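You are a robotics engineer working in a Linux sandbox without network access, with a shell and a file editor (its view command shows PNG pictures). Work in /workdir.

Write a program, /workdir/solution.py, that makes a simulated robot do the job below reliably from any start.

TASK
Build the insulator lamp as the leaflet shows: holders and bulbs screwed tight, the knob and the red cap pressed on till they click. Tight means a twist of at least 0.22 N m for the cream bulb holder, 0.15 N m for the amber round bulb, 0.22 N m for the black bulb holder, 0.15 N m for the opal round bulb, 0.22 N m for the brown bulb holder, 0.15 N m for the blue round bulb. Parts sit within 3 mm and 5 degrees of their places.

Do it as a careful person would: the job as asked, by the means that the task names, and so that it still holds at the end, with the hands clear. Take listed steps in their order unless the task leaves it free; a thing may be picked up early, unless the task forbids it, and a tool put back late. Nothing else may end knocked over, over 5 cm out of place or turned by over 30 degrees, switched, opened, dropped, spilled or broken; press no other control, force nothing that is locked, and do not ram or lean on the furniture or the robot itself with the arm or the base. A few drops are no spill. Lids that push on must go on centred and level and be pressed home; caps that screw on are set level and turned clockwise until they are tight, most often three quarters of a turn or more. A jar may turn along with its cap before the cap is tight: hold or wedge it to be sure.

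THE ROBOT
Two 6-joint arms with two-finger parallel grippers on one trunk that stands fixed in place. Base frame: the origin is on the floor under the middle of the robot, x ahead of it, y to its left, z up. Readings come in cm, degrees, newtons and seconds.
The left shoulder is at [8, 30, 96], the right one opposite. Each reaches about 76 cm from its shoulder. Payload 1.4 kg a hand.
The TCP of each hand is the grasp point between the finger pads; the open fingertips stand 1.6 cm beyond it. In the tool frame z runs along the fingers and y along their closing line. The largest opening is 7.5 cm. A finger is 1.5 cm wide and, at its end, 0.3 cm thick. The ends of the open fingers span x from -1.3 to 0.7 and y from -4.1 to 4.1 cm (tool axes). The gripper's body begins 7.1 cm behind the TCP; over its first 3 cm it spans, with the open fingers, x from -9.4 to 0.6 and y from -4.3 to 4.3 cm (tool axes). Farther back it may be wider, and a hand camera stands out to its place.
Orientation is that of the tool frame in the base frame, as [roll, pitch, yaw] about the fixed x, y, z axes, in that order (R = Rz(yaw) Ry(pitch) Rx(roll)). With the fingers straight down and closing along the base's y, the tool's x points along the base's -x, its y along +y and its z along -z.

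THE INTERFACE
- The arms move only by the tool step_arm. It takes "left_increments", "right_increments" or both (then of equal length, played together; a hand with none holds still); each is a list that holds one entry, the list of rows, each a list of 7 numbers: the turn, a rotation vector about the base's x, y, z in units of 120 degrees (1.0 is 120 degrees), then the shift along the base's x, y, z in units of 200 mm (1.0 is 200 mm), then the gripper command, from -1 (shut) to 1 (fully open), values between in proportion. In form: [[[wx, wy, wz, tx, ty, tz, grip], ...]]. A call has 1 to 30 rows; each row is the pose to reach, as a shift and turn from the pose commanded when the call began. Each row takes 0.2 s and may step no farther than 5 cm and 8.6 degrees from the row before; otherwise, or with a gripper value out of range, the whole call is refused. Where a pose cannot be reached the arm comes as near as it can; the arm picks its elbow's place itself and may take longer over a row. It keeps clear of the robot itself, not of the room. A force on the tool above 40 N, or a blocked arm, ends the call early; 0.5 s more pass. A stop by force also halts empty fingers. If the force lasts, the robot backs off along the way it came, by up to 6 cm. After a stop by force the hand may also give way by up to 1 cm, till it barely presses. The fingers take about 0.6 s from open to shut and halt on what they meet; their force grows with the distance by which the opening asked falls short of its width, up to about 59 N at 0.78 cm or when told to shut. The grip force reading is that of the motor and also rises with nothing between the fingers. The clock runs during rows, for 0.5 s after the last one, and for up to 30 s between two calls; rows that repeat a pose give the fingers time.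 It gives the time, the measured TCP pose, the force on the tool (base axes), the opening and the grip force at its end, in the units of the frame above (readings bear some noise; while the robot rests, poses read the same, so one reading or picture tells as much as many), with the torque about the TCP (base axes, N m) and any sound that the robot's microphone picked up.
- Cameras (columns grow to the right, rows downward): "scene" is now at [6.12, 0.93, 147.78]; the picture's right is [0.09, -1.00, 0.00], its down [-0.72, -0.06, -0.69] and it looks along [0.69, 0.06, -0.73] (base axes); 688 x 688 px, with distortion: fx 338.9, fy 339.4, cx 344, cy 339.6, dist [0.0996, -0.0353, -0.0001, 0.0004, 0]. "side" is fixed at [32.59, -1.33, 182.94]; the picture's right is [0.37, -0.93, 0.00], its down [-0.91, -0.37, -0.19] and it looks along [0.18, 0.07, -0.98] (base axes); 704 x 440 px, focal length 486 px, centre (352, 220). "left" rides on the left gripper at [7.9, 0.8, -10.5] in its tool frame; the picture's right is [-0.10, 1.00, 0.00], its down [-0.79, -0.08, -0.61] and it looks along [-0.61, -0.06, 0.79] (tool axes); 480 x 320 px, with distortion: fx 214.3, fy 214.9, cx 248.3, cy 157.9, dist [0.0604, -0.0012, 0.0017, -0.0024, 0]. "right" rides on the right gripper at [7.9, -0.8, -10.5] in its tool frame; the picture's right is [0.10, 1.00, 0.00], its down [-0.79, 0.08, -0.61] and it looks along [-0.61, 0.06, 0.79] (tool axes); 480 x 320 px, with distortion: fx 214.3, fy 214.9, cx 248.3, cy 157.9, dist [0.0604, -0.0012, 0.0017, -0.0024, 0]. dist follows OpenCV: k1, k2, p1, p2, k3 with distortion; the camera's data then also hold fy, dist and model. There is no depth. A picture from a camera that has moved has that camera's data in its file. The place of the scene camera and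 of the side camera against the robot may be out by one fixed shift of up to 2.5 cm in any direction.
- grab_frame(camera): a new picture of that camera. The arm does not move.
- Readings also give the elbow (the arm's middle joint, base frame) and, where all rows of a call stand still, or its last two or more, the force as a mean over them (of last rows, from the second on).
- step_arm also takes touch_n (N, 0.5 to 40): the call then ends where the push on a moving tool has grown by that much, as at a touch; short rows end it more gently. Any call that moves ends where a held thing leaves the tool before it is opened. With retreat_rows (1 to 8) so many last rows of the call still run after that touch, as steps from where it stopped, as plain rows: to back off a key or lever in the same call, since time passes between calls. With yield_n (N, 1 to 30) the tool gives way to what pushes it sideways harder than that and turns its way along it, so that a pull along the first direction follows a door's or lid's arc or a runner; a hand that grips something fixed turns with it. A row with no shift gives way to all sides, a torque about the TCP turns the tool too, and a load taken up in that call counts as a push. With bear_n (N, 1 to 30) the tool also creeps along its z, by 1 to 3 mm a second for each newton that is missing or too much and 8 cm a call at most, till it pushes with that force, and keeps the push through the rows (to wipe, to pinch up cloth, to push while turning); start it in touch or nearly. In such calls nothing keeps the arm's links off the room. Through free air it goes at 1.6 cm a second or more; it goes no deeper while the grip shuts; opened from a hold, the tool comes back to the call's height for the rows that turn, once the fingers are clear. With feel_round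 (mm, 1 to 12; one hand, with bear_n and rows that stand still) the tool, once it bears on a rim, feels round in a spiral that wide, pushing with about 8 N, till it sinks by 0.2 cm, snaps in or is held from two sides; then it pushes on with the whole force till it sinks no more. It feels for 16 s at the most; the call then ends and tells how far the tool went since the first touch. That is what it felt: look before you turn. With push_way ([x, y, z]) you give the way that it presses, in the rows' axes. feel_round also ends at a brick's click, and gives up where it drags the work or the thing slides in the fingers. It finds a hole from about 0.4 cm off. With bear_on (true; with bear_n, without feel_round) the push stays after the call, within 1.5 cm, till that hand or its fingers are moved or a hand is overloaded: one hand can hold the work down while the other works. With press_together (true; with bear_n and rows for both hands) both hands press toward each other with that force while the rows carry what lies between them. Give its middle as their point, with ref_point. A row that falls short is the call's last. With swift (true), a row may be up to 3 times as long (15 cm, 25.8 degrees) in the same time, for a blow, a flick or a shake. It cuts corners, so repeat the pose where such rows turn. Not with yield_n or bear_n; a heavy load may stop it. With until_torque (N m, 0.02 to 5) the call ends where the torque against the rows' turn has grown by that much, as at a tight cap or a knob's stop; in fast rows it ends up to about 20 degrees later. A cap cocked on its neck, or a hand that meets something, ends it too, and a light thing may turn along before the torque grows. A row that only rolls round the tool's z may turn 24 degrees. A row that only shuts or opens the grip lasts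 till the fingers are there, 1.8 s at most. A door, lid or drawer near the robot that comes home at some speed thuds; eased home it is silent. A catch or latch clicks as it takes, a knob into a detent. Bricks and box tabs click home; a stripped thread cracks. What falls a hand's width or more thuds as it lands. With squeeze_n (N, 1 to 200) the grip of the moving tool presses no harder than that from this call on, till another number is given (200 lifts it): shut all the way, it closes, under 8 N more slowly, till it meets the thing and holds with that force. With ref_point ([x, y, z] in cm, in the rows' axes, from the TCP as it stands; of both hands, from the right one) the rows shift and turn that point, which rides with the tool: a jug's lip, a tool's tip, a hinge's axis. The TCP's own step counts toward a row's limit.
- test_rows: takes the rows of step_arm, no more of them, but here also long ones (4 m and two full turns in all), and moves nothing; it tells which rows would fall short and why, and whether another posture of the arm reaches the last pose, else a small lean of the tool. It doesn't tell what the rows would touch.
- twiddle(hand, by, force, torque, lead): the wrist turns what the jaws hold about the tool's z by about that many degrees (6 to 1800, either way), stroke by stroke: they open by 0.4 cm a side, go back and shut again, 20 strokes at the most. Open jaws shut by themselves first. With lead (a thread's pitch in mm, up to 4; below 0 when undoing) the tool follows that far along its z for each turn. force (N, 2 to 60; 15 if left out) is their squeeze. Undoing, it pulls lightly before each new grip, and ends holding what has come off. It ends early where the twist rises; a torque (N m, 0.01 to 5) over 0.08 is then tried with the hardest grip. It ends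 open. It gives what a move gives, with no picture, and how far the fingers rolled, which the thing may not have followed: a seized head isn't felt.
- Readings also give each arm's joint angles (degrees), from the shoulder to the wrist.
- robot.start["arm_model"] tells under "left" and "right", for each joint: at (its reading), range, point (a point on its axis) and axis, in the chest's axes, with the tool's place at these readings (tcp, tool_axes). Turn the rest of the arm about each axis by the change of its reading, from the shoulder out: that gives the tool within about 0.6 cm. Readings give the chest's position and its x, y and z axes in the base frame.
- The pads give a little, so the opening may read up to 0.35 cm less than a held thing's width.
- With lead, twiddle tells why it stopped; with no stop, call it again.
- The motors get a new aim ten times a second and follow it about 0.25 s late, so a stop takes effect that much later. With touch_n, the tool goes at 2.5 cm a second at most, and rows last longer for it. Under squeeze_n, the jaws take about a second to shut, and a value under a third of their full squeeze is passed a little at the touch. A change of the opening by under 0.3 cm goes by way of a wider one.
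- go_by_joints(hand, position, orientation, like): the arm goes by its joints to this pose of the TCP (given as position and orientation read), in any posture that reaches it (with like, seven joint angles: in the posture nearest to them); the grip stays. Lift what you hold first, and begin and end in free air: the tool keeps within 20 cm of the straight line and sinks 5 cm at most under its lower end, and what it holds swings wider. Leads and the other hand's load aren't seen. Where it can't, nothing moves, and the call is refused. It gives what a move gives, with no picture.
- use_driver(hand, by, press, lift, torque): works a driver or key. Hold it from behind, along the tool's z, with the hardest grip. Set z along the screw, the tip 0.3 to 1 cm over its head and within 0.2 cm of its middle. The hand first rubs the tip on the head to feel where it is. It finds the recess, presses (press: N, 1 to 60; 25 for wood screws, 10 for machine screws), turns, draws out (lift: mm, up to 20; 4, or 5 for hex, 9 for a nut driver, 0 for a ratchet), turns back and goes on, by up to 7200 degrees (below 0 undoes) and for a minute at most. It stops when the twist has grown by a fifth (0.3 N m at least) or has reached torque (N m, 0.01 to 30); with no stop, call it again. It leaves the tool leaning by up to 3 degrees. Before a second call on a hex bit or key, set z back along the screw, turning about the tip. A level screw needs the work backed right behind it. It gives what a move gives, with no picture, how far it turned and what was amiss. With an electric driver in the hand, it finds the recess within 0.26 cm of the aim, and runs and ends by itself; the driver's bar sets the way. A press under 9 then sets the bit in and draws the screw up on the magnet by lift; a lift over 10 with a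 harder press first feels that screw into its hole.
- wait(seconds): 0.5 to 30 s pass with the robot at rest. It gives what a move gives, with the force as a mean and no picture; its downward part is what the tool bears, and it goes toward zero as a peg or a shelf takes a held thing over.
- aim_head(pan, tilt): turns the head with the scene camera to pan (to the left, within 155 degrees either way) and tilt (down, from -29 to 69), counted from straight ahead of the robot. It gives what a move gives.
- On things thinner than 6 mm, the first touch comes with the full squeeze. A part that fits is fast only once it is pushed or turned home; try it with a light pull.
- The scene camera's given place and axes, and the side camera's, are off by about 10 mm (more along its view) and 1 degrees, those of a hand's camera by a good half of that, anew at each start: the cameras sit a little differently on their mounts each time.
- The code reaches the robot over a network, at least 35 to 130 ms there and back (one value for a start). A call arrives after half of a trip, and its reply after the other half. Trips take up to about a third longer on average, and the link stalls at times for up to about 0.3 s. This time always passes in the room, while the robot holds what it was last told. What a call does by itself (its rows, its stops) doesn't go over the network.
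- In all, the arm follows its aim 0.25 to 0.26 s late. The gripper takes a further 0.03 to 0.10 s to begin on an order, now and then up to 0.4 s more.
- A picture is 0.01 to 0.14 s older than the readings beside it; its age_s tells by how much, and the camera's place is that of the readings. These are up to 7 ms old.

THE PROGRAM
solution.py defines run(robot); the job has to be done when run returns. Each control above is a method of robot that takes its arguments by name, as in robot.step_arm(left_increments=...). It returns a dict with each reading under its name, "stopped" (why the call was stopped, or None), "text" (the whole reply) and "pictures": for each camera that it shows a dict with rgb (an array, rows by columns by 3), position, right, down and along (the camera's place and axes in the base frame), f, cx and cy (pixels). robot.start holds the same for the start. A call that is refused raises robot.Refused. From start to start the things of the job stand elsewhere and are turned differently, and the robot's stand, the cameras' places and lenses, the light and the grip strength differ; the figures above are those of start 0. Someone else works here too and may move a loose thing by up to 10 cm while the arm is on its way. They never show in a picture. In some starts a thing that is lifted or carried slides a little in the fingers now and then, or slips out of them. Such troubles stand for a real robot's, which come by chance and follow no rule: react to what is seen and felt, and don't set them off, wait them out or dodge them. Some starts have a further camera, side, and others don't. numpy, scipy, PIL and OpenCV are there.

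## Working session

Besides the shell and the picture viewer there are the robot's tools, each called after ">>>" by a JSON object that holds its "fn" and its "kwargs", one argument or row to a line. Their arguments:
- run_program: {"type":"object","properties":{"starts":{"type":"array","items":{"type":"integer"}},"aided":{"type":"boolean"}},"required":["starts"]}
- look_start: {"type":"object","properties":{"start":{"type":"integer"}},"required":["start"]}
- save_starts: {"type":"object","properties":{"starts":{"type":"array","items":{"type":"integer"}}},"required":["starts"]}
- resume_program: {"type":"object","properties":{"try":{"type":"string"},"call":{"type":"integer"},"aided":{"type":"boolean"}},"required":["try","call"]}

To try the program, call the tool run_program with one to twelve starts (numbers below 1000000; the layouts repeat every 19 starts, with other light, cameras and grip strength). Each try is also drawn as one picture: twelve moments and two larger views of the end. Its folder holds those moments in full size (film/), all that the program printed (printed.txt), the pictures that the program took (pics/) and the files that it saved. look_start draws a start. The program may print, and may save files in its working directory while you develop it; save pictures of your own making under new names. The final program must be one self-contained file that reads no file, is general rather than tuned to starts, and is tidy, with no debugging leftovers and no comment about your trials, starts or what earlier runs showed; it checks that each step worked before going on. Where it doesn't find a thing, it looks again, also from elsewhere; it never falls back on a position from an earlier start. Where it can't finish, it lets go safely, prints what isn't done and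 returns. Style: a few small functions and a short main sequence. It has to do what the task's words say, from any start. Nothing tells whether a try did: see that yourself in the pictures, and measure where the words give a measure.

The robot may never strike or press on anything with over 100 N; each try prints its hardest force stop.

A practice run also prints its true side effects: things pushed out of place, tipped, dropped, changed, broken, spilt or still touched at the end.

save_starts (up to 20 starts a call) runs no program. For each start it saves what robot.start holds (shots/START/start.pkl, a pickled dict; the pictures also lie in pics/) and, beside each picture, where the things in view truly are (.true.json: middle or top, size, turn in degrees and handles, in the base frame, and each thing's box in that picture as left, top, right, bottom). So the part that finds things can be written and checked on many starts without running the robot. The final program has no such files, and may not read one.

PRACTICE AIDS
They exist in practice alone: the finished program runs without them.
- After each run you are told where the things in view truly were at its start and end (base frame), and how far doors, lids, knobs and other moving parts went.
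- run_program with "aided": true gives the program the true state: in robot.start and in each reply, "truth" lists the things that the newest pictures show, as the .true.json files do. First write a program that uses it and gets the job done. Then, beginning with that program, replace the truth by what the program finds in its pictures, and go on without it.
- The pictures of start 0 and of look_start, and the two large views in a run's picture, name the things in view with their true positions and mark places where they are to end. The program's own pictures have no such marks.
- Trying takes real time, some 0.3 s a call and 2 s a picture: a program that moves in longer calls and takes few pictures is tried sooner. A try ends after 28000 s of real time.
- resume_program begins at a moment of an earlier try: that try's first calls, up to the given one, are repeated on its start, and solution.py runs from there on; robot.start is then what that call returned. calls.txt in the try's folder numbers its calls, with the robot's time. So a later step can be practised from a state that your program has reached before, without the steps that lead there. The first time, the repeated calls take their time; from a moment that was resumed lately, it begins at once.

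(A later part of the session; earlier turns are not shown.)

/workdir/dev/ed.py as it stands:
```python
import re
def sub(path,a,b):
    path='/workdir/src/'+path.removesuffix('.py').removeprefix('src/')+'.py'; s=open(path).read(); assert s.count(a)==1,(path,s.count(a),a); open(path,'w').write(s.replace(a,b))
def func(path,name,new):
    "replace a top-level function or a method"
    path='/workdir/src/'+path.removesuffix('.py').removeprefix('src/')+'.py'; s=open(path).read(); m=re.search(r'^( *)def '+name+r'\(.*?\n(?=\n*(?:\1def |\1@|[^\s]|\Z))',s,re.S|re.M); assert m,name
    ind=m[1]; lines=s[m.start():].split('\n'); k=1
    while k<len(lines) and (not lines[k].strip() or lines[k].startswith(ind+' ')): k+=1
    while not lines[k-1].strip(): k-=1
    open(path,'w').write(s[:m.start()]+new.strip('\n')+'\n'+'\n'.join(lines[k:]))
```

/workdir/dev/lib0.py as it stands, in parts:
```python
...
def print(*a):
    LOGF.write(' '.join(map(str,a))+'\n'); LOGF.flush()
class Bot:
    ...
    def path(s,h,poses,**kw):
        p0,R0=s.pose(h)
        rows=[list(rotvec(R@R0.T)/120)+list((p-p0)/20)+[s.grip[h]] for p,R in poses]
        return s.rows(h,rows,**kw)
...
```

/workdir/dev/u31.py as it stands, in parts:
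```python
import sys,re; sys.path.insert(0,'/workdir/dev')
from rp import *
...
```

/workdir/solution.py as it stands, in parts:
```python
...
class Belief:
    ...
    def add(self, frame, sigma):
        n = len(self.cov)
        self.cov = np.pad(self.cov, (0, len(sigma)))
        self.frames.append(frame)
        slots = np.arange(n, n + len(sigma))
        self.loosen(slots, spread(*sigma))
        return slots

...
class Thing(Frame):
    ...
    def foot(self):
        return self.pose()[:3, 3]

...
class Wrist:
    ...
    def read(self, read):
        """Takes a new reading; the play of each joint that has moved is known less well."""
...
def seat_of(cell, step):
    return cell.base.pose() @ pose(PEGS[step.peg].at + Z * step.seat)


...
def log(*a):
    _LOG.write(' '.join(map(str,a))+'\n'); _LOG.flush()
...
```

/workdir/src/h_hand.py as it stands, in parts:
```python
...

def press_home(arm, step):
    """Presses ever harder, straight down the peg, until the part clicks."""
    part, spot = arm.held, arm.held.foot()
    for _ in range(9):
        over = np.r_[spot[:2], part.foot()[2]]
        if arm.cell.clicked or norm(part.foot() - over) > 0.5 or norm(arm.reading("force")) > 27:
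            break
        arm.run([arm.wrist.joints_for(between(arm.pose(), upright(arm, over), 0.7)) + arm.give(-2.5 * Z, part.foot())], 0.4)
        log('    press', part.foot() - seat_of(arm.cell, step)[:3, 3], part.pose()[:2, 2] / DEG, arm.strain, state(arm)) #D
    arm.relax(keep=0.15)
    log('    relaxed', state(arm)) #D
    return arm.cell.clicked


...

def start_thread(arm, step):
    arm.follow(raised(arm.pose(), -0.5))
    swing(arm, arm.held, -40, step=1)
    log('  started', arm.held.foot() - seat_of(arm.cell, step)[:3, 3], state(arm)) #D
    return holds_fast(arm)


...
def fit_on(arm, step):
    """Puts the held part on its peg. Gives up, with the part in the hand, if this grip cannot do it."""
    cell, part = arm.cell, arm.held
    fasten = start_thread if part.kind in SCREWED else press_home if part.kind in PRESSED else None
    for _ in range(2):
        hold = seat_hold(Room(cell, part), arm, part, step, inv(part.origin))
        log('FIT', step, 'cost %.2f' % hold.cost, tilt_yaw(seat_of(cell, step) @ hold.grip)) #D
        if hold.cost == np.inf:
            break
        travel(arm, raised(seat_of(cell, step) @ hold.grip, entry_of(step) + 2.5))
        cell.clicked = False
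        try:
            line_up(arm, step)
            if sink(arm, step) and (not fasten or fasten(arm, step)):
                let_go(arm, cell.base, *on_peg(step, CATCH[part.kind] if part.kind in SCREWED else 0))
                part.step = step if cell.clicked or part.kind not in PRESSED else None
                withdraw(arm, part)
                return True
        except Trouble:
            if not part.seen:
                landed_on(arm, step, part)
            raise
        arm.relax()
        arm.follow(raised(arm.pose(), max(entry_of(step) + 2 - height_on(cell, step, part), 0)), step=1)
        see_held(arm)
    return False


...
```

```bash
cd /workdir
cat > fin.sh <<'E'
#!/bin/bash
cd /workdir; cat src/[a-y]_*.py | grep -v '#D$' > solution.py; python -m py_compile solution.py
E
chmod +x fin.sh; ./fin.sh; wc solution.py; python - <<'E'
import ast,builtins,collections,re
src=open('/workdir/solution.py').read(); t=ast.parse(src)
defined=set(dir(builtins))
for n in ast.walk(t):
    if isinstance(n,(ast.FunctionDef,ast.ClassDef)): defined.add(n.name)
    if isinstance(n,ast.Name) and isinstance(n.ctx,ast.Store): defined.add(n.id)
    if isinstance(n,ast.arg): defined.add(n.arg)
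    if isinstance(n,ast.alias): defined.add(n.asname or n.name)
    if isinstance(n,ast.ExceptHandler) and n.name: defined.add(n.name)
loads=collections.Counter(n.id for n in ast.walk(t) if isinstance(n,ast.Name) and isinstance(n.ctx,ast.Load))
attrs=collections.Counter(n.attr for n in ast.walk(t) if isinstance(n,ast.Attribute) and isinstance(n.ctx,ast.Load))
print('undefined',[k for k in loads if k not in defined])
for n in ast.walk(t):
    if isinstance(n,(ast.FunctionDef,ast.ClassDef)) and not loads[n.name] and not attrs[n.name] and not n.name.startswith('__'): print('unused def',n.name)
    if isinstance(n,ast.Attribute) and isinstance(n.ctx,ast.Store) and not attrs[n.attr]: print('unused attr',n.attr)
    if isinstance(n,ast.alias) and not loads[n.asname or n.name]: print('unused import',n.name)
    if isinstance(n,ast.FunctionDef):
        st={x.id for x in ast.walk(n) if isinstance(x,ast.Name) and isinstance(x.ctx,ast.Store)}|{a.arg for a in n.args.args}
        ld={x.id for x in ast.walk(n) if isinstance(x,ast.Name) and isinstance(x.ctx,ast.Load)}
        if st-ld-{'_','self'}: print('unused local',n.name,st-ld-{'_','self'})
for n in t.body:
    if isinstance(n,ast.Assign):
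        for x in ast.walk(n):
            if isinstance(x,ast.Name) and isinstance(x.ctx,ast.Store) and not loads[x.id]: print('unused global',x.id)
print(max(map(len,src.split('\n'))), re.findall(r'.*(?:truth|log\(|dev_|open\().*',src))
E
sed -n 110,250p src/a_geom.py; grep -v '#D$' src/c_find.py
```

```text
 1880 11509 90018 solution.py
undefined []
unused local press_home {'step'}
unused local start_thread {'step'}
unused local edges {'eye'}
147 ['        red, green, blue = cv2.split(np.log((self.rgb + 12) / (table + 12)))']
def joints_for(side, T):
    """Joint angles for tool poses. Beyond the arm's reach the elbow's angle is negative."""
    R = T[..., :3, :3]
    x, y, z = np.moveaxis(T[..., :3, 3] - R @ TOOL - shoulder(side), -1, 0)
    heading = np.arctan2(y, x)
    c, s = np.cos(heading)[..., None], np.sin(heading)[..., None]
    ahead, across = c * R[..., 0, :] + s * R[..., 1, :], c * R[..., 1, :] - s * R[..., 0, :]
    pitch = np.arctan2(ahead[..., 2], R[..., 2, 2]) % (2 * np.pi)
    r, z = np.hypot(x, y) - 2 - WRIST * np.sin(pitch), z - WRIST * np.cos(pitch)
    cosine = (r * r + z * z - UPPER_ARM ** 2 - FOREARM ** 2) / (2 * UPPER_ARM * FOREARM)
    elbow = np.arccos(np.clip(cosine, -1, 1))
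    upper = np.arctan2(r, z) - np.arctan2(FOREARM * np.sin(elbow), UPPER_ARM + FOREARM * np.cos(elbow))
    return np.stack([heading, upper, elbow - np.maximum(cosine - 1, 0), pitch - upper - elbow,
                     -np.arcsin(np.clip(across[..., 2], -1, 1)), np.arctan2(across[..., 0], across[..., 1])], -1) / DEG


def eased(joints):
    """These joint angles with the elbow kept bent, since a stretched arm is hard to steer."""
    bend = max(LOWEST[2] - max(joints[2], 0), 0)
    return joints + [0, -0.49 * bend, bend + max(-joints[2], 0), -0.51 * bend, 0, 0]


# ---------------------------------------------------------------- shapes

class Round:
    """A turned solid. Its profile of (radius, height) runs from the foot over the outside to the top."""
    SPOKES = np.array([(np.cos(a), np.sin(a), 0) for a in np.arange(48) * np.pi / 24])

    def __init__(self, profile, at=(0, 0, 0)):
        corners = np.array(profile, float)
        self.profile = np.vstack([np.linspace(a, b, int(abs(b[1] - a[1]) / 0.3) + 1, endpoint=False)
                                  for a, b in zip(corners, corners[1:])] + [corners[-1]])
        self.normals = unit(np.diff(self.profile, axis=0))[:, ::-1] * [1, -1]
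        self.sharp = (self.normals[1:] * self.normals[:-1]).sum(1) < 0.5
        self.outside = corners[:corners[:, 1].argmax() + 1].T
        self.radius, self.height = corners.max(0)
        self.at = np.array(at, float)
        self.centre, self.extent = self.at + Z * self.height / 2, np.hypot(self.radius, self.height / 2)

    def distance(self, points):
        x, y, z = np.moveaxis(points - self.at, -1, 0)
        return np.maximum(np.hypot(x, y) - np.interp(z, *self.outside[::-1]), np.maximum(-z, z - self.height))

    def edges(self, eye):
        """Short pieces (middles, spans) of the outline and the creases that face the eye."""
        eye = eye - self.at
        (r, z), (nr, nz) = self.profile.T, self.normals.T
        level = nr * r[1:] + nz * (z[1:] - eye[2])
        facing = np.outer(nr, self.SPOKES @ eye) > level[:, None]
        k, j = np.nonzero((facing[1:] != facing[:-1]) | (self.sharp[:, None] & facing[1:]))
        rings = self.SPOKES[j] * r[k + 1, None]
        middles, spans = [rings + np.outer(z[k + 1], Z)], [np.cross(Z, rings) * np.pi / 24]
        cosine = level / (nr * np.hypot(*eye[:2]) + 1e-9)
        k = np.nonzero(abs(cosine) < 1)[0]
        for sign in (1, -1):
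            a = np.arctan2(eye[1], eye[0]) + sign * np.arccos(cosine[k])
            low, high = (np.c_[r[i] * np.cos(a), r[i] * np.sin(a), z[i]] for i in (k, k + 1))
            middles.append((low + high) / 2)
            spans.append(high - low)
        return np.vstack(middles) + self.at, np.vstack(spans)

    def skin(self, eye):
        """Points on the outside, spread over what the eye sees of it."""
        (r, z), (nr, nz) = (self.profile[1:] + self.profile[:-1]).T[..., None, None] / 2, self.normals.T[..., None, None]
        points, sizes = r * self.SPOKES + z * Z, r[:, 0] * norm(np.diff(self.profile, axis=0), axis=1, keepdims=True)
        shares = np.cumsum(sizes * np.maximum(((nr * self.SPOKES + nz * Z) * unit(eye - points)).sum(2), 0) ** 1.5)
        return points.reshape(-1, 3)[np.searchsorted(shares, np.linspace(0.02, 0.98, 30) * shares[-1])]


class Block:
    """A convex solid, of which only the given lines show as edges."""

    def __init__(self, corners, lines):
        corners = np.array(corners, float)
        self.planes = np.unique(ConvexHull(corners).equations.round(4), axis=0)
        self.centre, self.half = (corners.max(0) + corners.min(0)) / 2, np.ptp(corners, axis=0) / 2
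        self.extent = norm(corners - self.centre, axis=1).max()
        cuts = [np.linspace(corners[a], corners[b], int(norm(corners[a] - corners[b]) / 0.4) + 2) for a, b in lines]
        self.pieces = np.vstack([(c[1:] + c[:-1]) / 2 for c in cuts]), np.vstack([np.diff(c, axis=0) for c in cuts])

    def distance(self, points):
        return (points @ self.planes[:, :3].T + self.planes[:, 3]).max(-1)

    def edges(self, eye):
        return self.pieces


def box(x, y, bottom, top):
    corners = [(a * x, b * y, z) for z in (top, bottom) for a, b in ((1, 1), (1, -1), (-1, -1), (-1, 1))]
    return Block(corners, [(i, (i + 1) % 4) for i in range(4)] + [(i, i + 4) for i in range(4)])


FINGER_CORNERS = np.array([(-4.18, 0, -4), (-0.75, 0, 1.25), (0.61, 0, 1.32), (0.61, 0.25, 1.32), (0.7, 0.7, -1.46),
                           (0.69, 1.58, -3.5), (0.7, 2.6, -6.4), (0.7, 0, -7), (-0.75, 0.25, 1.25), (-6, 0, -7), (-5, 1.5, -7)])


def finger(sign):
    return Block(FINGER_CORNERS * [1, sign, 1], [(i, i + 1) for i in range(5)])


def arc(r, z, wide, high, start, end):
    return [(r + wide * np.cos(a), z + high * np.sin(a)) for a in np.arange(start, end + 1, 15) * DEG]


def bored(outside, bore):
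    height = outside[-1][1]
    return Round([(bore, 0)] + outside + [(bore, height), (bore, height - 0.1)])


SHAPES = {
    "cup": bored([(2.26, 0), (2.26, 0.95), (0.8, 1.2)], 0.52),
    "insulator": bored(arc(1.67, 0.7, 0.52, 0.7, -90, 75) + [(1.6, 1.8)] + arc(1.68, 2.9, 0.52, 0.69, -75, 90), 0.57),
    "sleeve": bored([(1.08, 0.03), (1.08, 2.77)], 0.63),
    "collar": bored([(1.28, 0.03), (1.28, 1.37)], 0.62),
    "holder": Round([(0.5, 0), (1.23, 0), (1.88, 1.33), (1.89, 5), (1.57, 5), (1.57, 4.9)]),
    "bulb": Round([(0, 0), (0.35, 0), (1.05, 0.5), (1.27, 0.8), (1.27, 2.55), (1.55, 3.45)] + arc(0, 5.35, 2.24, 2.24, -30, 90)),
    "knob": Round([(0, 0), (1.32, 0), (1.32, 1.52), (1.02, 1.82), (0, 1.82)]),
    "cap": Round([(0, 0), (0.9, 0), (0.9, 1.25), (0.7, 1.5), (0, 1.5)]),
}
BASE_TOP = 4.2
PEGS = {name: Round([(r, 0), (r, h - 0.2), (r - 0.15, h), (0, h)], (x, y, BASE_TOP)) for name, (x, y, r, h) in {
    "short rod": (1.46, 10.24, 0.48, 5.8), "long rod": (1.46, 0, 0.48, 10.8), "third rod": (1.46, -10.24, 0.48, 8.6),
    "switch": (-3.77, 5.22, 0.5, 1.15), "dimmer": (-3.77, -5.22, 0.3, 1.3)}.items()}
WASHERS = [Round([(r, 0), (r, 0.2), (0.3, 0.2)], PEGS[name].at) for name, r in (("switch", 1.1), ("dimmer", 0.8))]
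SLAB = box(5.93, 15.44, 0.9, BASE_TOP - 0.03)
BASE = [SLAB, *PEGS.values(), *WASHERS]
HOLES = [Round([(1.6, 3), (1.42, 3), (1.42, 2.9)], (0, y, 0)) for y in (-7, 0, 7)]
RACK = [box(2.9, 10.5, 0, 3), *HOLES]


def resting(kind, lean, yaw=0):
    """The pose of a part that touches the ground, with its middle over the origin and its axis leaning toward yaw."""
    shape, T = SHAPES[kind], pose(turn=Y * lean)
    lowest = (shape.profile @ [-abs(T[2, 0]), T[2, 2]]).min()
    return pose(turn=Z * yaw) @ pose([-T[0, 2] * shape.height / 2, 0, -lowest]) @ T


def lying(kind, step):
    """The poses of a part on its side, every step degrees round."""
    return [resting(kind, 78 if kind == "bulb" else 90, yaw) for yaw in range(0, 360, step)]


# ---------------------------------------------------------------- finding things

# Redness, blueness and brightness against the table, then how widely each of them varies.
COLOURS = {
    "table": (0, 0, -0.05, 0.02, 0.04, 0.17),
    "red cap": (0.68, 0.1, -0.45, 0.3, 0.12, 0.45),
    "black knob": (-0.11, 0.23, -0.65, 0.06, 0.08, 0.4),
    "brass cup": (-0.02, -0.2, 0.18, 0.12, 0.24, 0.45),
    "brown insulator": (0.06, 0.14, -0.38, 0.1, 0.08, 0.45),
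    "white insulator": (-0.13, 0.2, 0.35, 0.06, 0.07, 0.35),
    "green insulator": (-0.36, 0.06, -0.25, 0.15, 0.1, 0.5),
    "copper sleeve": (0.3, -0.14, -0.42, 0.15, 0.15, 0.48),
    "steel collar": (-0.1, 0.17, 0.15, 0.07, 0.1, 0.45),
    "cream holder": (-0.08, 0.03, 0.1, 0.04, 0.06, 0.3),
    "black holder": (-0.03, 0.09, -1.05, 0.07, 0.1, 0.35),
    "brown holder": (0.27, -0.12, -0.67, 0.09, 0.1, 0.3),
    "amber bulb": (0.26, -0.52, -0.26, 0.09, 0.2, 0.25),
    "opal bulb": (-0.13, 0.21, 0.33, 0.06, 0.07, 0.25),
    "blue bulb": (-0.48, 0.55, -0.18, 0.15, 0.13, 0.3),
}
# The share of its outline that a part of each kind shows as clear edges.
CRISPNESS = {"cap": 0.9, "knob": 0.95, "cup": 0.8, "collar": 0.82, "sleeve": 0.78, "bulb": 0.85, "insulator": 0.72, "holder": 0.67}
CLEAR = 0.78
CELLS = np.dstack([*np.mgrid[12:94, -66:67], np.full((82, 133), TABLE)])
Sighting = namedtuple("Sighting", "name worth pose pixel radius")


def likeness(name, tint):
    mean, sigma = np.reshape(np.float32(COLOURS[name]), (2, 3))
    return np.exp(-np.square((tint - mean) / sigma).sum(-1) / 6)


def merit(view, part, fit):
    """How well a fit shows a part, by its edges and its colour; about 1 where it shows clearly."""
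    T = view.camera.pose() @ fit.seen_from
    skin = apply(T, part.shape.skin(view.eye_for(T)))
    skin, colour = skin[view.unhidden(part, skin)], 0.4
    if len(skin) > 3:
        tints = view.sample(view.tint, skin[None])[0]
        colour = likeness(part.name, np.median(tints, axis=0)) * (1 - likeness("table", tints).mean())
    return fit.quality / CRISPNESS[part.kind] * np.sqrt(colour)


def shows(view, part):
    """Whether a picture shows a part; it takes more while a loose part has never been seen clearly."""
    fit, known = view.fits.get(part), part.sure or bool(part.parent)
    if not fit or fit.quality < 0.32:
        return False
    return known and fit.quality > 0.5 or merit(view, part, fit) > (0.22 if known else 0.45)


def lacks(view, part):
    """Whether a picture should show a part and does not."""
    return part in view.fits and view.fits[part].share > 0.6 and not shows(view, part)


def shows_base(view, base):
    """Whether a picture shows the base, with what is on it, where it is thought to be."""
    lamp = [fit.quality for thing, fit in view.fits.items() if base in (thing, thing.parent)]
    return bool(lamp) and np.mean(lamp) > 0.38


class Bench:
    """The table in cells of 1 cm: where its top is, where that is bare, and how far off what stands at its back is."""

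    def __init__(self, view):
        redness, blueness, brightness = cv2.split(view.sample(view.tint, CELLS))
        wooden = (abs(redness) < 0.1) & (abs(blueness) < 0.12)
        covered = view.covered(CELLS.reshape(-1, 3)).reshape(wooden.shape)
        foreign = cv2.blur(np.float32(~wooden & ~covered), (7, 7)) > 0.55
        begun = np.maximum.accumulate(cv2.erode(np.uint8(~foreign), np.ones((7, 1)), anchor=(0, 0)) > 0)
        beyond = cv2.morphologyEx(np.uint8(np.maximum.accumulate(foreign & begun)), cv2.MORPH_OPEN, np.ones((1, 11))) > 0
        self.top = np.pad((begun & ~beyond)[3:-3, 3:-3], 3)
        self.bare = self.top & (wooden & (brightness > -0.7) | covered)
        self.to_back = self.distance_to(beyond) - self.distance_to(~beyond) - 1
        self.off_top = self.distance_to(self.top)

    @staticmethod
    def distance_to(mask):
        return cv2.distanceTransform(np.uint8(~mask), cv2.DIST_L2, 5)

    @staticmethod
    def at(grid, points):
        i, j = np.clip(np.rint(points - CELLS[0, 0])[..., :2], 0, np.array(grid.shape) - 1).astype(int).T
        return grid[i, j]


def peak(score):
    """Where the best score of a square window lies, from its middle."""
    return np.array(np.unravel_index(score.argmax(), score.shape))[::-1] - len(score) // 2


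def placements(view, thing):
    """Likely poses of the base or the rack within reach: where the outline of its top lies on edges that end with it."""
    top, found = Z * (thing.shape.centre + thing.shape.half), []
    grid = cv2.resize(np.dstack([*np.mgrid[-6:92, -72:73], np.full((98, 145), TABLE)]), None, fx=4, fy=4)
    slopes = cv2.split(cv2.GaussianBlur(slopes_of(view.sample(view.vivid, grid + top), view.sample(view.shade, grid + top)), (0, 0), 1))
    middles, spans = (np.vstack(each) for each in zip(*[solid.edges(1000 * Z) for solid in thing.solids]))
    level = abs(middles[:, 2] - top[2]) < 0.02

    def summed(image, points, weights):
        kernel = np.zeros((141, 141), np.float32)
        np.add.at(kernel, tuple(np.int32(4 * points[:, :2].T + 70.5)), weights)
        return cv2.filter2D(image, -1, kernel)

    for yaw in range(0, 180, 3):
        points, along, line = (apply(pose(turn=Z * yaw), each) for each in (middles[level], spans[level], np.outer(range(-17, 18), Y)))
        a, b, _ = along.T
        score = sum(summed(image, points, weights / np.hypot(a, b))
                    for image, weights in zip(slopes, (a * a - b * b, -2 * a * b, 0.2 * (a * a + b * b))))
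        score -= summed(score, line, 0.8 / len(line))
        peaks = (score == cv2.dilate(score, np.ones((9, 9)))) & (abs(grid - [47, 0, TABLE]) < [27, 55, 1]).all(2)
        found += zip(score[peaks], grid[peaks], [yaw] * peaks.sum())
    chosen = []
    for _, point, yaw in sorted(found, key=lambda each: -each[0]):
        if len(chosen) < 16 and all(norm(point - other) > 1.5 for other, _ in chosen):
            chosen.append((point, yaw))
    return [pose(point, Z * (yaw + turn)) for point, yaw in chosen for turn in (0, 180)]


def best_fit(view, thing, poses, cov):
    """The quality and pose of the best fit of a thing near one of these poses."""
    fits = [view.fit(thing, T, cov) for T in poses]
    return max([(fit.quality, view.camera.pose() @ fit.seen_from) for fit in fits if fit] + [(0, None)], key=lambda each: each[0])


def locate(view, thing, other):
    """Searches the head's picture for the base or the rack, unless it shows well where it is thought to be."""
    def near(T):
        return norm((T - thing.pose())[:3, 3]) < 15

    tracked = view.fits[thing].quality if thing in view.fits else 0
    if tracked < 0.65:
        poses = [T for T in placements(view, thing) + [thing.pose()] * thing.seen
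                 if other.shape.distance(apply(inv(other.pose()) @ T, Z)) > 2 and not (near(T) and T[:2, 0] @ thing.pose()[:2, 0] < 0)]
        quality, T = best_fit(view, thing, poses, spread(0.7, 0.7, 0.3 if thing.seen else 1.5, 0, 0, 3))
        if quality > tracked + 0.06 and quality > (0.5 if near(T) else 0.58):
            T[:3, 3] = view.points_at(view.project(apply(inv(view.camera.pose()), T[None, :3, 3])), TABLE)[0]
            view.enter(thing, T)


def scan(view, part, stance, allowed, most=6):
    """Searches a picture, tile by tile, for the likeliest poses of a part that rests as stance gives."""
    centre, colour, reach = apply(stance, part.shape.centre), likeness(part.name, view.tint), 12
    tiles = np.mgrid[reach:view.size[0]:2 * reach, reach:view.size[1]:2 * reach].reshape(2, -1).T
    promising = cv2.dilate(cv2.blur(colour, (5, 5)), np.ones((3 * reach, 3 * reach)))[tiles[:, 1], tiles[:, 0]] > 0.35
    colour, back, found = padded(colour), inv(view.camera.pose()), []
    for tile, point in zip(tiles[promising], view.points_at(tiles[promising], TABLE + centre[2])):
        if not allowed(point, 6):
            continue
        T = pose(point - centre) @ stance
        middles, spans = view.edges(part, T)
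        shown = np.nonzero(view.within(apply(back @ T, middles), -20))[0]
        if len(shown) > 0.5 * len(middles):
            shown = shown[::len(shown) // 60 + 1]
            pixels, normals, lengths = view.trace(back @ T, middles[shown], spans[shown])
            skin = np.clip(view.project(apply(back @ T, part.shape.skin(view.eye_for(T)))), -20, view.size + 20)
            score = overlap(view.slopes, pixels, normals, lengths, reach) + 0.7 * np.mean(windows(colour, skin, reach), axis=0)
            point = view.points_at((tile + peak(score))[None], TABLE + centre[2])[0]
            if allowed(point, 0):
                found.append((score.max(), *point))
    points = []
    for _, *point in sorted(found, reverse=True):
        if len(points) < most and all(norm(other - point) > 1 for other in points):
            points.append(np.array(point))
    return [pose(point - centre) @ stance for point in points]


def stances(part):
    """The ways in which a part may rest; one that was lost may have tumbled, and may lie on the base."""
    upside_down = [resting(part.kind, 180)] * (part.kind in ("cap", "knob", "cup", "holder"))
    tumbled = [raised(T, level) for T in [pose()] + lying(part.kind, 30) + upside_down for level in (0, BASE_TOP)]
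    return tumbled if part.lost else [pose()]


def sightings(view, part, allowed, hints):
    """Where a picture may show a part: anywhere that is allowed, or at one of the hinted poses."""
    for T in [T for stance in stances(part) for T in scan(view, part, stance, allowed)] + hints:
        fit = view.fit(part, T, sliding(T, 0.35, 12))
        if fit and fit.share > 0.5:
            worth = merit(view, part, fit) * min(1, 0.5 + 0.6 * fit.share) * (1 if T[2, 2] > 0.9 else 0.85)
            yield Sighting(part.name, worth, view.camera.pose() @ fit.seen_from, fit.pixels.mean(0), np.ptp(fit.pixels, axis=0).min() / 2)


def assign(view, parts, found):
    """Shares out the sightings among missing and doubtful parts, so that no blob of the picture counts twice."""
    def gain(part, sighting):
        strayed = np.tanh(norm((sighting.pose - part.last_seen)[:2, 3]) / 40) if part.last_seen is not None else 0
        return max(sighting.worth - (CLEAR if part.seen else 0.33 + 0.2 * strayed), 0) * part.shape.extent

    blobs = []
    for sighting in sorted(found, key=lambda each: -each.worth * each.radius):
        near = [blob for blob in blobs if norm(blob[0].pixel - sighting.pixel) < max(blob[0].radius, sighting.radius)]
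        near[0].append(sighting) if near else blobs.append([sighting])
    best = [[max([each for each in blob if each.name == part.name], key=lambda each: each.worth, default=None)
             for blob in blobs] for part in parts]
    gains = np.array([[gain(part, each) if each else 0 for each in row] for part, row in zip(parts, best)])
    for i, j in zip(*linear_sum_assignment(gains, maximize=True)):
        if gains[i, j]:
            view.enter(parts[i], best[i][j].pose)
            parts[i].sure = best[i][j].worth > CLEAR
```

```bash
cd /workdir && grep -v '#D$' src/b_world.py; cat dev/fake.py
```

```text
# ---------------------------------------------------------------- where everything is

def spread(*sigma):
    return np.diag(np.square(sigma, dtype=float))


def sliding(T, shift, turn):
    """The covariance of a thing at T that may have slid and turned on the table."""
    along = adjoint(inv(T) @ pose(T[:3, 3]))
    return along @ spread(shift, shift, 0, 0, 0, turn) @ along.T


class Belief:
    """A Kalman filter over the small errors of all frames: arms, cameras, the base and the parts."""

    def __init__(self):
        self.cov = np.zeros((0, 0))
        self.frames = []

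    def add(self, frame, sigma):
        n = len(self.cov)
        self.cov = np.pad(self.cov, (0, len(sigma)))
        self.frames.append(frame)
        slots = np.arange(n, n + len(sigma))
        self.loosen(slots, spread(*sigma))
        return slots

    def loosen(self, slots, noise):
        self.cov[np.ix_(slots, slots)] += noise

    def save(self):
        return self.cov.copy(), [copy.copy(frame) for frame in self.frames]

    def restore(self, saved):
        self.cov = saved[0].copy()
        for frame, old in zip(self.frames, saved[1]):
            vars(frame).update(vars(old))

    def tie(self, slots, rows, noise):
        """These errors become the given combinations of the present ones, plus noise."""
        self.cov[slots] = rows @ self.cov
        self.cov[:, slots] = self.cov @ rows.T
        self.loosen(slots, noise)

    def update(self, H, information, pull):
        gain = self.cov @ H.T @ inv(np.eye(len(H)) + information @ H @ self.cov @ H.T)
        step = gain @ pull
        self.cov -= gain @ information @ (H @ self.cov)
        self.cov = (self.cov + self.cov.T) / 2
        for frame in self.frames:
            frame.correct(step[frame.slots])


class Frame:
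    """Something with an uncertain pose on its parent, or in the room if it has none."""

    def __init__(self, belief, origin, sigma=(0,) * 6, parent=None, solids=()):
        self.belief, self.origin, self.parent, self.solids = belief, origin, parent, solids
        self.slots = belief.add(self, sigma)

    def pose(self):
        return self.parent.pose() @ self.origin if self.parent else self.origin

    def jacobian(self):
        J = self.parent.jacobian() if self.parent else np.zeros((6, len(self.belief.cov)))
        J[:, self.slots] += adjoint(self.pose())
        return J

    def against(self, other):
        """How the errors move this frame against another one, in its own axes."""
        return adjoint(inv(self.pose())) @ (self.jacobian() - (other.jacobian() if other else 0))

    def correct(self, step):
        self.origin = self.origin @ pose(step[:3], step[3:])

    def loosen(self, noise):
        self.belief.loosen(self.slots, noise)

    def attach(self, parent, origin, noise, keep=(0,) * 6):
        """Moves to a new parent; of its errors, those marked in keep go along."""
        rows = adjoint(inv(origin) @ (inv(parent.pose()) if parent else np.eye(4)) @ self.pose()) @ self.against(parent)
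        self.belief.tie(self.slots, rows * np.array(keep)[:, None], noise)
        self.parent, self.origin = parent, origin


class Thing(Frame):
    """The base, the rack or a part. Until it is seen it is kept out of the way, on the floor."""

    def __init__(self, belief, name, solids):
        super().__init__(belief, pose(), solids=solids)
        self.name, self.kind, self.shape = name, kind_of(name), solids[0]
        self.seen, self.sure, self.lost, self.last_seen, self.step = False, False, False, None, None

    def foot(self):
        return self.pose()[:3, 3]

    def stands(self):
        return self.pose()[2, 2] > 0.9

    def lose(self):
        if self.sure:
            self.last_seen = self.pose()
        self.seen, self.sure, self.lost, self.step = False, False, True, None
        if self.parent:
            self.attach(None, pose(), spread(*[0] * 6))


class Camera(Frame):
    table_colour = np.float32([172, 142, 110])


class Wrist:
    """The true tool frame of an arm: its read joints plus their offsets, sag and play, and a shift."""
    PLAY = np.array([0.08, 0.08, 0.08, 0.15, 0.15, 0.15])

    def __init__(self, belief, side, read):
        self.belief, self.side = belief, side
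        self.errors = np.r_[np.zeros(6), 0, 0.014, 0.017, 0.028, 0.028, 0.028, np.zeros(9)]
        sigma = np.r_[0.7, 0.7, 0.7, 3, 3, 3, 0, 0.006, 0.008, 0.015, 0.015, 0.015, self.PLAY, 0, 0, 0]
        self.slots = belief.add(self, sigma)
        home = aim(shoulder(side) + [24, 0, 1], 0, 0)
        self.joints = joints_for(side, home)
        self.read(home)
        self.correct(np.r_[np.zeros(18), home[:3, 3] - self.pose()[:3, 3]])
        belief.tie(self.slots[18:], -(adjoint(pose(-home[:3, 3])) @ self.jacobian())[:3], spread(0.4, 0.4, 0.4))
        self.read(read)

    @staticmethod
    def levers(joints):
        """The lever of the hand's weight about each joint."""
        _, upper, elbow, wrist, side, _ = np.moveaxis(joints * DEG, -1, 0)
        pitch = upper + elbow + wrist
        hand = (WRIST + 8 * np.cos(side)) * np.sin(pitch) + np.cos(pitch)
        forearm = hand + FOREARM * np.sin(upper + elbow)
        return np.stack([0 * hand, forearm + UPPER_ARM * np.sin(upper), forearm, hand, -8 * np.sin(side) * -np.cos(pitch), 0 * hand], -1)

    def read(self, read):
        """Takes a new reading; the play of each joint that has moved is known less well."""
        joints = joints_for(self.side, read)
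        travel = abs(joints - self.joints)
        self.joints, self.reading = joints, read
        kept = np.exp(-travel / 2)
        play = self.slots[12:18]
        self.belief.tie(play, np.eye(len(self.belief.cov))[play] * kept[:, None], np.diag(self.PLAY ** 2 * (1 - kept ** 2)))
        self.belief.loosen(self.slots[:6], np.diag(0.004 ** 2 * travel))
        self.correct(np.r_[np.zeros(12), self.errors[12:18] * (kept - 1), np.zeros(3)])

    def correct(self, step):
        self.errors = self.errors + step
        self.frames = self.frames_for(self.joints)

    def frames_for(self, joints):
        true = joints + self.errors[:6] + self.errors[6:12] * self.levers(joints) + self.errors[12:18]
        return pose(self.errors[18:]) @ np.array(chain(self.side, true))

    def pose(self):
        return self.frames[-1]

    def jacobian(self):
        axes = np.array([F[:3, :3] @ axis for F, (_, axis) in zip(self.frames, LINKS)])
        turns = np.c_[np.cross(self.frames[:6, :3, 3], axes) * DEG, axes].T
        J = np.zeros((6, len(self.belief.cov)))
        J[:, self.slots] = np.c_[turns, turns * self.levers(self.joints), turns, np.eye(6, 3)]
        return J

    def joints_for(self, T):
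        """What the joints read when the tool truly is at T."""
        joints = joints_for(self.side, pose(-self.errors[18:]) @ T) - self.errors[:6] - self.errors[12:18]
        return joints - self.errors[6:12] * self.levers(joints)


# ---------------------------------------------------------------- pictures

Fit = namedtuple("Fit", "seen_from information pull quality share pixels")
MARGIN = 45


def camera_pose(picture):
    axes = np.transpose([picture["right"], picture["down"], picture["along"]])
    return pose(picture["position"], Rotation.from_matrix(axes).as_rotvec(degrees=True))


def padded(image):
    return cv2.copyMakeBorder(image, *[MARGIN] * 4, cv2.BORDER_CONSTANT)


def windows(image, pixels, reach):
    """The squares of a padded image round these pixels."""
    return [image[v - reach:v + reach + 1, u - reach:u + reach + 1] for u, v in np.rint(pixels).astype(int) + MARGIN]


def slopes_of(image, shade):
    """The direction (two numbers) and the clearness of the edge at each pixel."""
    gx, gy = (cv2.Sobel(image, -1, *d) / (8 * shade[..., None] + 1) for d in ((1, 0), (0, 1)))
    xx, yy, xy = (cv2.GaussianBlur((a * b).sum(2), (0, 0), 0.8) for a, b in ((gx, gx), (gy, gy), (gx, gy)))
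    return np.dstack([xx - yy, 2 * xy, xx + yy]) / (xx + yy + 0.05 ** 2)[..., None]


def overlap(slopes, pixels, normals, lengths, reach):
    """How well an outline lies on the edges of a padded image, for every shift within reach."""
    a, b = normals.T
    wanted = np.float32(np.c_[a * a - b * b, 2 * a * b, np.full(len(a), 0.2)] * (lengths / lengths.sum())[:, None])
    return sum(window @ w for window, w in zip(windows(slopes, pixels, reach), wanted))


class View:
    """A picture, the frame of the camera that took it and the things that may show in it."""

    def __init__(self, picture, camera, things, last_row=None):
        self.camera, self.things, self.fits = camera, things, {}
        self.focal = np.array([picture["f"], picture.get("fy", picture["f"])])
        self.middle = np.array([picture["cx"], picture["cy"]])
        self.dist = picture.get("dist", np.zeros(5))
        self.rgb = cv2.GaussianBlur(picture["rgb"].astype(np.float32), (0, 0), 0.6)
        self.size = np.array([self.rgb.shape[1], last_row or self.rgb.shape[0]])
        self.shade = cv2.GaussianBlur(self.rgb.mean(2), (0, 0), 2) + 30
        grey = self.rgb.mean(2, keepdims=True)
        self.vivid = grey + 2.5 * (self.rgb - grey)
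        self.slopes = padded(slopes_of(self.vivid, self.shade))

    def project(self, points):
        """The pixels of points given in the camera's frame."""
        xy = points[..., :2] / np.maximum(points[..., 2:], 0.5)
        r2 = np.minimum((xy * xy).sum(-1, keepdims=True), 2.5)
        k1, k2, p1, p2 = self.dist[:4]
        gain = 1 + k1 * r2 + k2 * r2 * r2 + 2 * (xy @ [p2, p1])[..., None]
        return (xy * gain + r2 * [p2, p1]) * self.focal + self.middle

    def within(self, points, border=4):
        pixels = self.project(points)
        return (points[..., 2] > 3) & (pixels > border).all(-1) & (pixels < self.size - border - 1).all(-1)

    def sample(self, image, points):
        """The values of an image at a grid of points of the room."""
        return cv2.remap(image, np.float32(self.project(apply(inv(self.camera.pose()), points))), None, cv2.INTER_LINEAR)

    def points_at(self, pixels, height):
        """The points of the room at this height that show at these pixels."""
        rays = np.c_[(pixels - self.middle) / self.focal, np.ones(len(pixels))]
        for _ in range(4):
            rays[:, :2] += 0.85 * (pixels - self.project(rays)) / self.focal
        T = self.camera.pose()
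        rays = rays @ T[:3, :3].T
        return T[:3, 3] + rays * (height - T[2, 3]) / np.minimum(rays[:, 2:], -1e-3)

    def covered(self, points):
        return np.any([self.hidden(points, thing, thing.pose(), 0.4) for thing in self.things] + [np.zeros(len(points))], axis=0)

    def balance(self, spots):
        """Gives each pixel its redness, blueness and brightness against the table, which is bare at these spots."""
        spots = spots[self.within(apply(inv(self.camera.pose()), spots))]
        spots = spots[::len(spots) // 150 + 1]
        spots = spots[~self.covered(spots)]
        table = np.median(self.sample(self.rgb, spots[None])[0], axis=0) if len(spots) > 12 else self.camera.table_colour
        if table.max() < 235:
            self.camera.table_colour = table
        red, green, blue = cv2.split(np.log((self.rgb + 12) / (table + 12)))
        self.tint = np.dstack([red - green, blue - green, (red + green + blue) / 3])

    def hidden(self, points, thing, T, margin):
        """Which of these points of the room a thing hides that stands at T."""
        starts = apply(inv(T), points)
        rays = self.eye_for(T) - starts
        rays, lengths = unit(rays), norm(rays, axis=1)
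        hidden = np.zeros(len(points), bool)
        for solid in thing.solids:
            along = ((solid.centre - starts) * rays).sum(1)
            near = (norm(starts + rays * along[:, None] - solid.centre, axis=1) < solid.extent) & ~hidden
            if near.any():
                steps = along[near, None] + np.arange(-solid.extent, solid.extent, 0.3)
                inside = solid.distance(starts[near, None] + rays[near, None] * steps[..., None]) < margin
                hidden[near] = (inside & (steps > 0.25) & (steps < lengths[near, None])).any(1)
        return hidden

    def eye_for(self, T):
        return apply(inv(T), self.camera.pose()[:3, 3])

    def edges(self, thing, T):
        """The edge pieces that a thing standing at T would show if nothing else were there, in its own frame."""
        middles, spans = (np.vstack(each) for each in zip(*[solid.edges(self.eye_for(T)) for solid in thing.solids]))
        shown = ~self.hidden(apply(T, middles), thing, T, -0.03)
        return middles[shown], spans[shown]

    def unhidden(self, thing, points):
        """Which of these points on a thing lie in the picture with no other thing before them."""
        shown = self.within(apply(inv(self.camera.pose()), points))
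        for other in self.things:
            if other is not thing and shown.any():
                shown[shown] = ~self.hidden(points[shown], other, other.pose(), 0.1)
        return shown

    def outline(self, thing, T):
        """Those of its edge pieces that do show, and their share."""
        middles, spans = self.edges(thing, T)
        shown = self.unhidden(thing, apply(T, middles))
        return middles[shown], spans[shown], shown.mean()

    def trace(self, seen_from, middles, spans):
        """Pixels, normals and lengths of edge pieces."""
        pixels = self.project(apply(seen_from, middles))
        tangents = self.project(apply(seen_from, middles + spans)) - pixels
        return pixels, unit(tangents)[:, ::-1] * [1, -1], norm(tangents, axis=1)

    def motion(self, seen_from, points):
        """How the pixels of a thing's points move with a small motion of the thing."""
        moves = [np.tile(axis, (len(points), 1)) for axis in (X, Y, Z)] + [np.cross(axis, points) * DEG for axis in (X, Y, Z)]
        pixels = self.project(apply(seen_from, points))
        return np.moveaxis(self.project(apply(seen_from, points + np.array(moves) * 0.01)) - pixels, 0, -1) * 100

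    def best_shift(self, pixels, normals, lengths, cov):
        """The shift in the picture, plausible under cov, that lays an outline best on the edges."""
        reach = int(min(3.5 * np.sqrt(np.linalg.eigvalsh(cov)[1]) + 1, MARGIN))
        shifts = np.dstack(np.meshgrid(*[np.arange(-reach, reach + 1)] * 2))
        score = overlap(self.slopes, pixels, normals, lengths, reach) - 0.015 * (shifts @ inv(cov) * shifts).sum(2)
        return shifts.reshape(-1, 2)[score.argmax()]

    def edge_offsets(self, pixels, normals, reach):
        """How far along its normal each piece's edge lies, and how clear that edge is."""
        steps = np.arange(-reach - 1.5, reach + 1.6, 0.5)
        spots = (pixels[:, None, None] + normals[:, None, None] * steps[:, None, None]
                 + (normals[:, ::-1] * [1, -1])[:, None, None] * np.array([-1, 0, 1])[:, None]).astype(np.float32)
        strip = cv2.remap(self.vivid, spots.reshape(len(pixels), -1, 2), None, cv2.INTER_CUBIC, borderMode=cv2.BORDER_REPLICATE)
        strip = strip.reshape(len(pixels), -1, 3, 3).mean(2)
        u, v = np.clip(pixels, 0, self.size - 1).astype(int).T
        rise = norm(strip[:, 4:] - strip[:, :-4], axis=2) / self.shade[v, u, None]
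        before, here, after = rise[:, :-2], rise[:, 1:-1], rise[:, 2:]
        merit = ((here >= before) & (here > after)) * here / (here + 0.25) * np.exp(-1.4 * (steps[3:-3] / reach) ** 2)
        at = np.arange(len(pixels)), merit.argmax(1)
        fine = 0.25 * (before[at] - after[at]) / np.minimum(before[at] - 2 * here[at] + after[at], -1e-6)
        return steps[3:-3][at[1]] + np.clip(fine, -0.5, 0.5), (merit[at] > 0) * np.clip((here[at] - 0.06) / 0.18, 0, 1)

    def fit(self, thing, T, cov):
        """Fits a thing, expected at T with this covariance, to the edges of the picture."""
        middles, spans, share = self.outline(thing, T)
        if len(middles) < (12 if share > 0.12 else 30):
            return None
        seen_from = inv(self.camera.pose()) @ T
        G = self.motion(seen_from, middles.mean(0)[None])[0]
        spread = G @ cov @ G.T + np.eye(2)
        move = cov @ G.T @ solve(spread, self.best_shift(*self.trace(seen_from, middles, spans), spread))
        for reach in (4, 3, 2, 2):
            moved = seen_from @ pose(move[:3], move[3:])
            pixels, normals, lengths = self.trace(moved, middles, spans)
            offsets, clear = self.edge_offsets(pixels, normals, reach)
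            rows = np.einsum("ni,nij->nj", normals, self.motion(moved, middles))
            misses = offsets + rows @ move
            for _ in range(3):
                weights = clear * lengths / max(4, lengths.sum() / 40) / (0.3 + (4 / reach * (misses - rows @ move)) ** 2 / 4)
                information, pull = (rows.T * weights) @ rows, (rows.T * weights) @ misses
                move = cov @ solve(np.eye(6) + information @ cov, pull)
        quality = np.average(clear * np.exp(-(misses - rows @ move) ** 2), weights=lengths)
        return Fit(seen_from @ pose(move[:3], move[3:]), information, pull, quality, share, pixels)

    def absorb(self, thing, fit):
        """Corrects the belief by a fit, which is trusted least for the distance of a small thing."""
        sight = self.eye_for(thing.pose())
        bias = spread(*[0.0018 * norm(sight)] * 3, 0.1, 0.1, 0.1)
        bias[:3, :3] += np.outer(sight, sight) * (0.02 / thing.solids[0].extent) ** 2
        damping = inv(np.eye(6) + fit.information @ bias)
        thing.belief.update(thing.against(self.camera), damping @ fit.information, damping @ fit.pull)

    def track(self, thing, least=0.45):
        """Fits a thing where it is expected, and corrects the belief by it if it is there."""
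        H = thing.against(self.camera)
        fit = self.fit(thing, thing.pose(), H @ thing.belief.cov @ H.T)
        if fit and fit.quality > least:
            self.absorb(thing, fit)
        return fit

    def enter(self, thing, T):
        """Takes a thing into the belief that this picture shows on the table at T."""
        thing.attach(None, T, sliding(T, 5, 10))
        thing.seen, thing.step = True, None
        if thing not in self.things:
            self.things.append(thing)
        depth = np.r_[unit(self.eye_for(T)) * 0.12 * thing.shape.extent, 0, 0, 0]
        fit = self.fit(thing, T, sliding(T, 0.2, 1) + np.outer(depth, depth))
        if fit:
            self.absorb(thing, fit)

    def track_all(self, things):
        """Tracks many things, keeps the corrections that most of them agree on, and tells how well they agree."""
        belief = self.camera.belief
        back = inv(self.camera.pose())
        things = sorted(things, key=lambda thing: norm(apply(back @ thing.pose(), thing.shape.centre) - 20 * Z))
        saved, best = belief.save(), (-1, None, {})
        for attempt in range(4):
            fits = {thing: self.track(thing) for thing in things}
            things = [thing for thing in things if fits[thing]]
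            agreement = np.mean([fits[thing].quality for thing in things]) if things else 1
            if agreement > best[0] + 0.02:
                best = agreement, belief.save(), fits
            if agreement > 0.62 or attempt + 1 >= len(things):
                break
            belief.restore(saved)
            things = things[1:] + things[:1]
        belief.restore(best[1] if best[0] > 0.4 else saved)
        self.fits = {thing: fit for thing, fit in best[2].items() if fit}
        return best[0]
"kinematic stand-in with oracle perception: catches crashes before a real try"
import sys,os,pickle,json,glob,numpy as np,time
os.makedirs('/tmp/fk',exist_ok=True); os.chdir('/tmp/fk')
ns={'__name__':'sol'}; exec(compile(open('/workdir/solution.py').read(),'solution.py','exec'),ns)
from scipy.spatial.transform import Rotation
G=type('G',(),{'__getattr__':lambda s,k:ns[k]})(); CELL=[]; ORACLE=[]
_init=G.Cell.__init__
def init(s,r): CELL.append(s); _init(s,r)
G.Cell.__init__=init
_fit,_merit=G.View.fit,G.merit
def fit(s,thing,T,cov):
    if not ORACLE: return _fit(s,thing,T,cov)
    return G.Fit(np.linalg.inv(s.camera.pose())@T,np.zeros((6,6)),np.zeros(6),.8,.9,np.full((30,2),100.))
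G.View.fit=fit; ns['merit']=lambda v,n,f:.8 if ORACLE else _merit(v,n,f); ns['snap']=lambda *a:0
class Fake:
    class Refused(Exception): pass
    def __init__(s,st):
        s.start,s.L=pickle.load(open(f'/workdir/runs/010_start{st}/log.pkl','rb')); s.r=dict(s.start); s.turn=0
        s.T={h:G.pose(s.r[h+'_position'],Rotation.from_euler('xyz',s.r[h+'_orientation'],degrees=True).as_rotvec(degrees=True)) for h in ('left','right')}
        s.M={h:np.linalg.inv(s.T[h])@G.camera_pose(s.start['pictures'][h]) for h in s.T}
    def step_arm(s,**kw):
        r=dict(s.r); r['text']=''; r['stopped']=None; caller=[f.name for f in G.traceback.extract_stack()]
        for arm in CELL[0].arms:
            h=arm.side
            if h+'_increments' in kw:
                rows=np.array(kw[h+'_increments'][0]); assert len(rows)<=30; prev=s.T[h]; json.dumps(kw)
                for w in rows:
                    T=G.pose((0,0,0),w[:3]*120)@s.T[h]; T[:3,3]=s.T[h][:3,3]+w[3:6]*20
                    assert np.linalg.norm((T-prev)[:3,3])<=5 and np.linalg.norm(G.rotvec(T@np.linalg.inv(prev)))<=8.6 and abs(w[6])<=1; prev=T
                if 'press_home' in caller or 'holds_fast' in caller: T=s.T[h]; r['heard']='snap'
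                if 'until_torque' in kw:
                    s.turn+=1
                    if s.turn%5 in(4,0): T=s.T[h]; r['stopped']='the torque grew'
                s.T[h]=T; r[h+'_position']=T[:3,3].tolist(); r[h+'_orientation']=Rotation.from_matrix(T[:3,:3]).as_euler('xyz',degrees=True).tolist(); r['clock']+=.2*len(rows)+.5
                near=min(CELL[0].parts,key=lambda p:np.linalg.norm(G.apply(p.pose(),p.shape.centre)-arm.pose()[:3,3]))
                r[h+'_width']=(w[6]+1)*3.75 or (0.9 if 'shift_base' in caller else 2*(arm.held or near).shape.radius)
        s.r=r; return r
    def wait(s,**kw): return s.step_arm()
    aim_head=test_rows=wait
    def grab_frame(s,camera):
        p=dict(s.L[0]['pic'])
        if camera in s.T:
            ORACLE[:]=[1]; p=dict(s.L[1]['pic']); C=s.T[camera]@s.M[camera]; p.update(position=C[:3,3],right=C[:3,0],down=C[:3,1],along=C[:3,2],rgb=p['rgb']*0+100)
        return dict(pictures={camera:p})
t=time.time(); G.dev_run(Fake(int(sys.argv[1])),range(int(sys.argv[2]))); print('real',time.time()-t)
```

```bash
cd /workdir && python - <<'E'
import sys; sys.path.insert(0,'/workdir/dev')
from ed import *
sub('h_hand.py','def press_home(arm, step):','def press_home(arm):')
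sub('h_hand.py',"log('    press', part.foot() - seat_of(arm.cell, step)[:3, 3],","log('    press', part.foot(),")
sub('h_hand.py','def start_thread(arm, step):','def start_thread(arm):')
sub('h_hand.py',"log('  started', arm.held.foot() - seat_of(arm.cell, step)[:3, 3],","log('  started', arm.held.foot(),")
sub('h_hand.py','fasten(arm, step)','fasten(arm)')
E
./mk.sh dev/r0.py && timeout 280 python dev/fake.py 24 17 2>&1 | tail -5; grep -c TROUBLE /tmp/fk/dbg.txt; tail -2 /tmp/fk/dbg.txt; ./fin.sh; cp solution.py runs/sol026.py; rm -rf src_026; cp -r src src_026; tail -32 solution.py
```

```text
real 93.6330292224884
0
CHECKPOINT end call 678 clock 872.8000000000045
END 881.5000000000047 real 94
        cell.glance()
    part = next((part for part in cell.parts if part.step == step), None)
    if not part:
        clear_the_way(cell, step)
        part = mount(cell, step)
    if part.kind in SCREWED:
        tighten(cell, part)


def persist(cell, action, *arguments, attempts=8):
    """Tries an action until it works, taking stock after each trouble; tells whether it did work."""
    for _ in range(attempts):
        try:
            if cell.troubled:
                clear_hands(cell)
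                cell.glance()
                cell.troubled = False
            action(cell, *arguments)
            return True
        except Exception as trouble:
            cell.troubled = True
            print(f"Trouble: {trouble}")
    return False


def run(robot):
    cell, to_do = Cell(robot), list(STEPS)
    if persist(cell, survey):
        while to_do and persist(cell, do_step, to_do[0]):
            to_do.pop(0)
    persist(cell, clear_hands)
    print("Not done: " + ", ".join(f"{step.name} ({step.peg})" for step in to_do) if to_do else "The lamp is built.")
```

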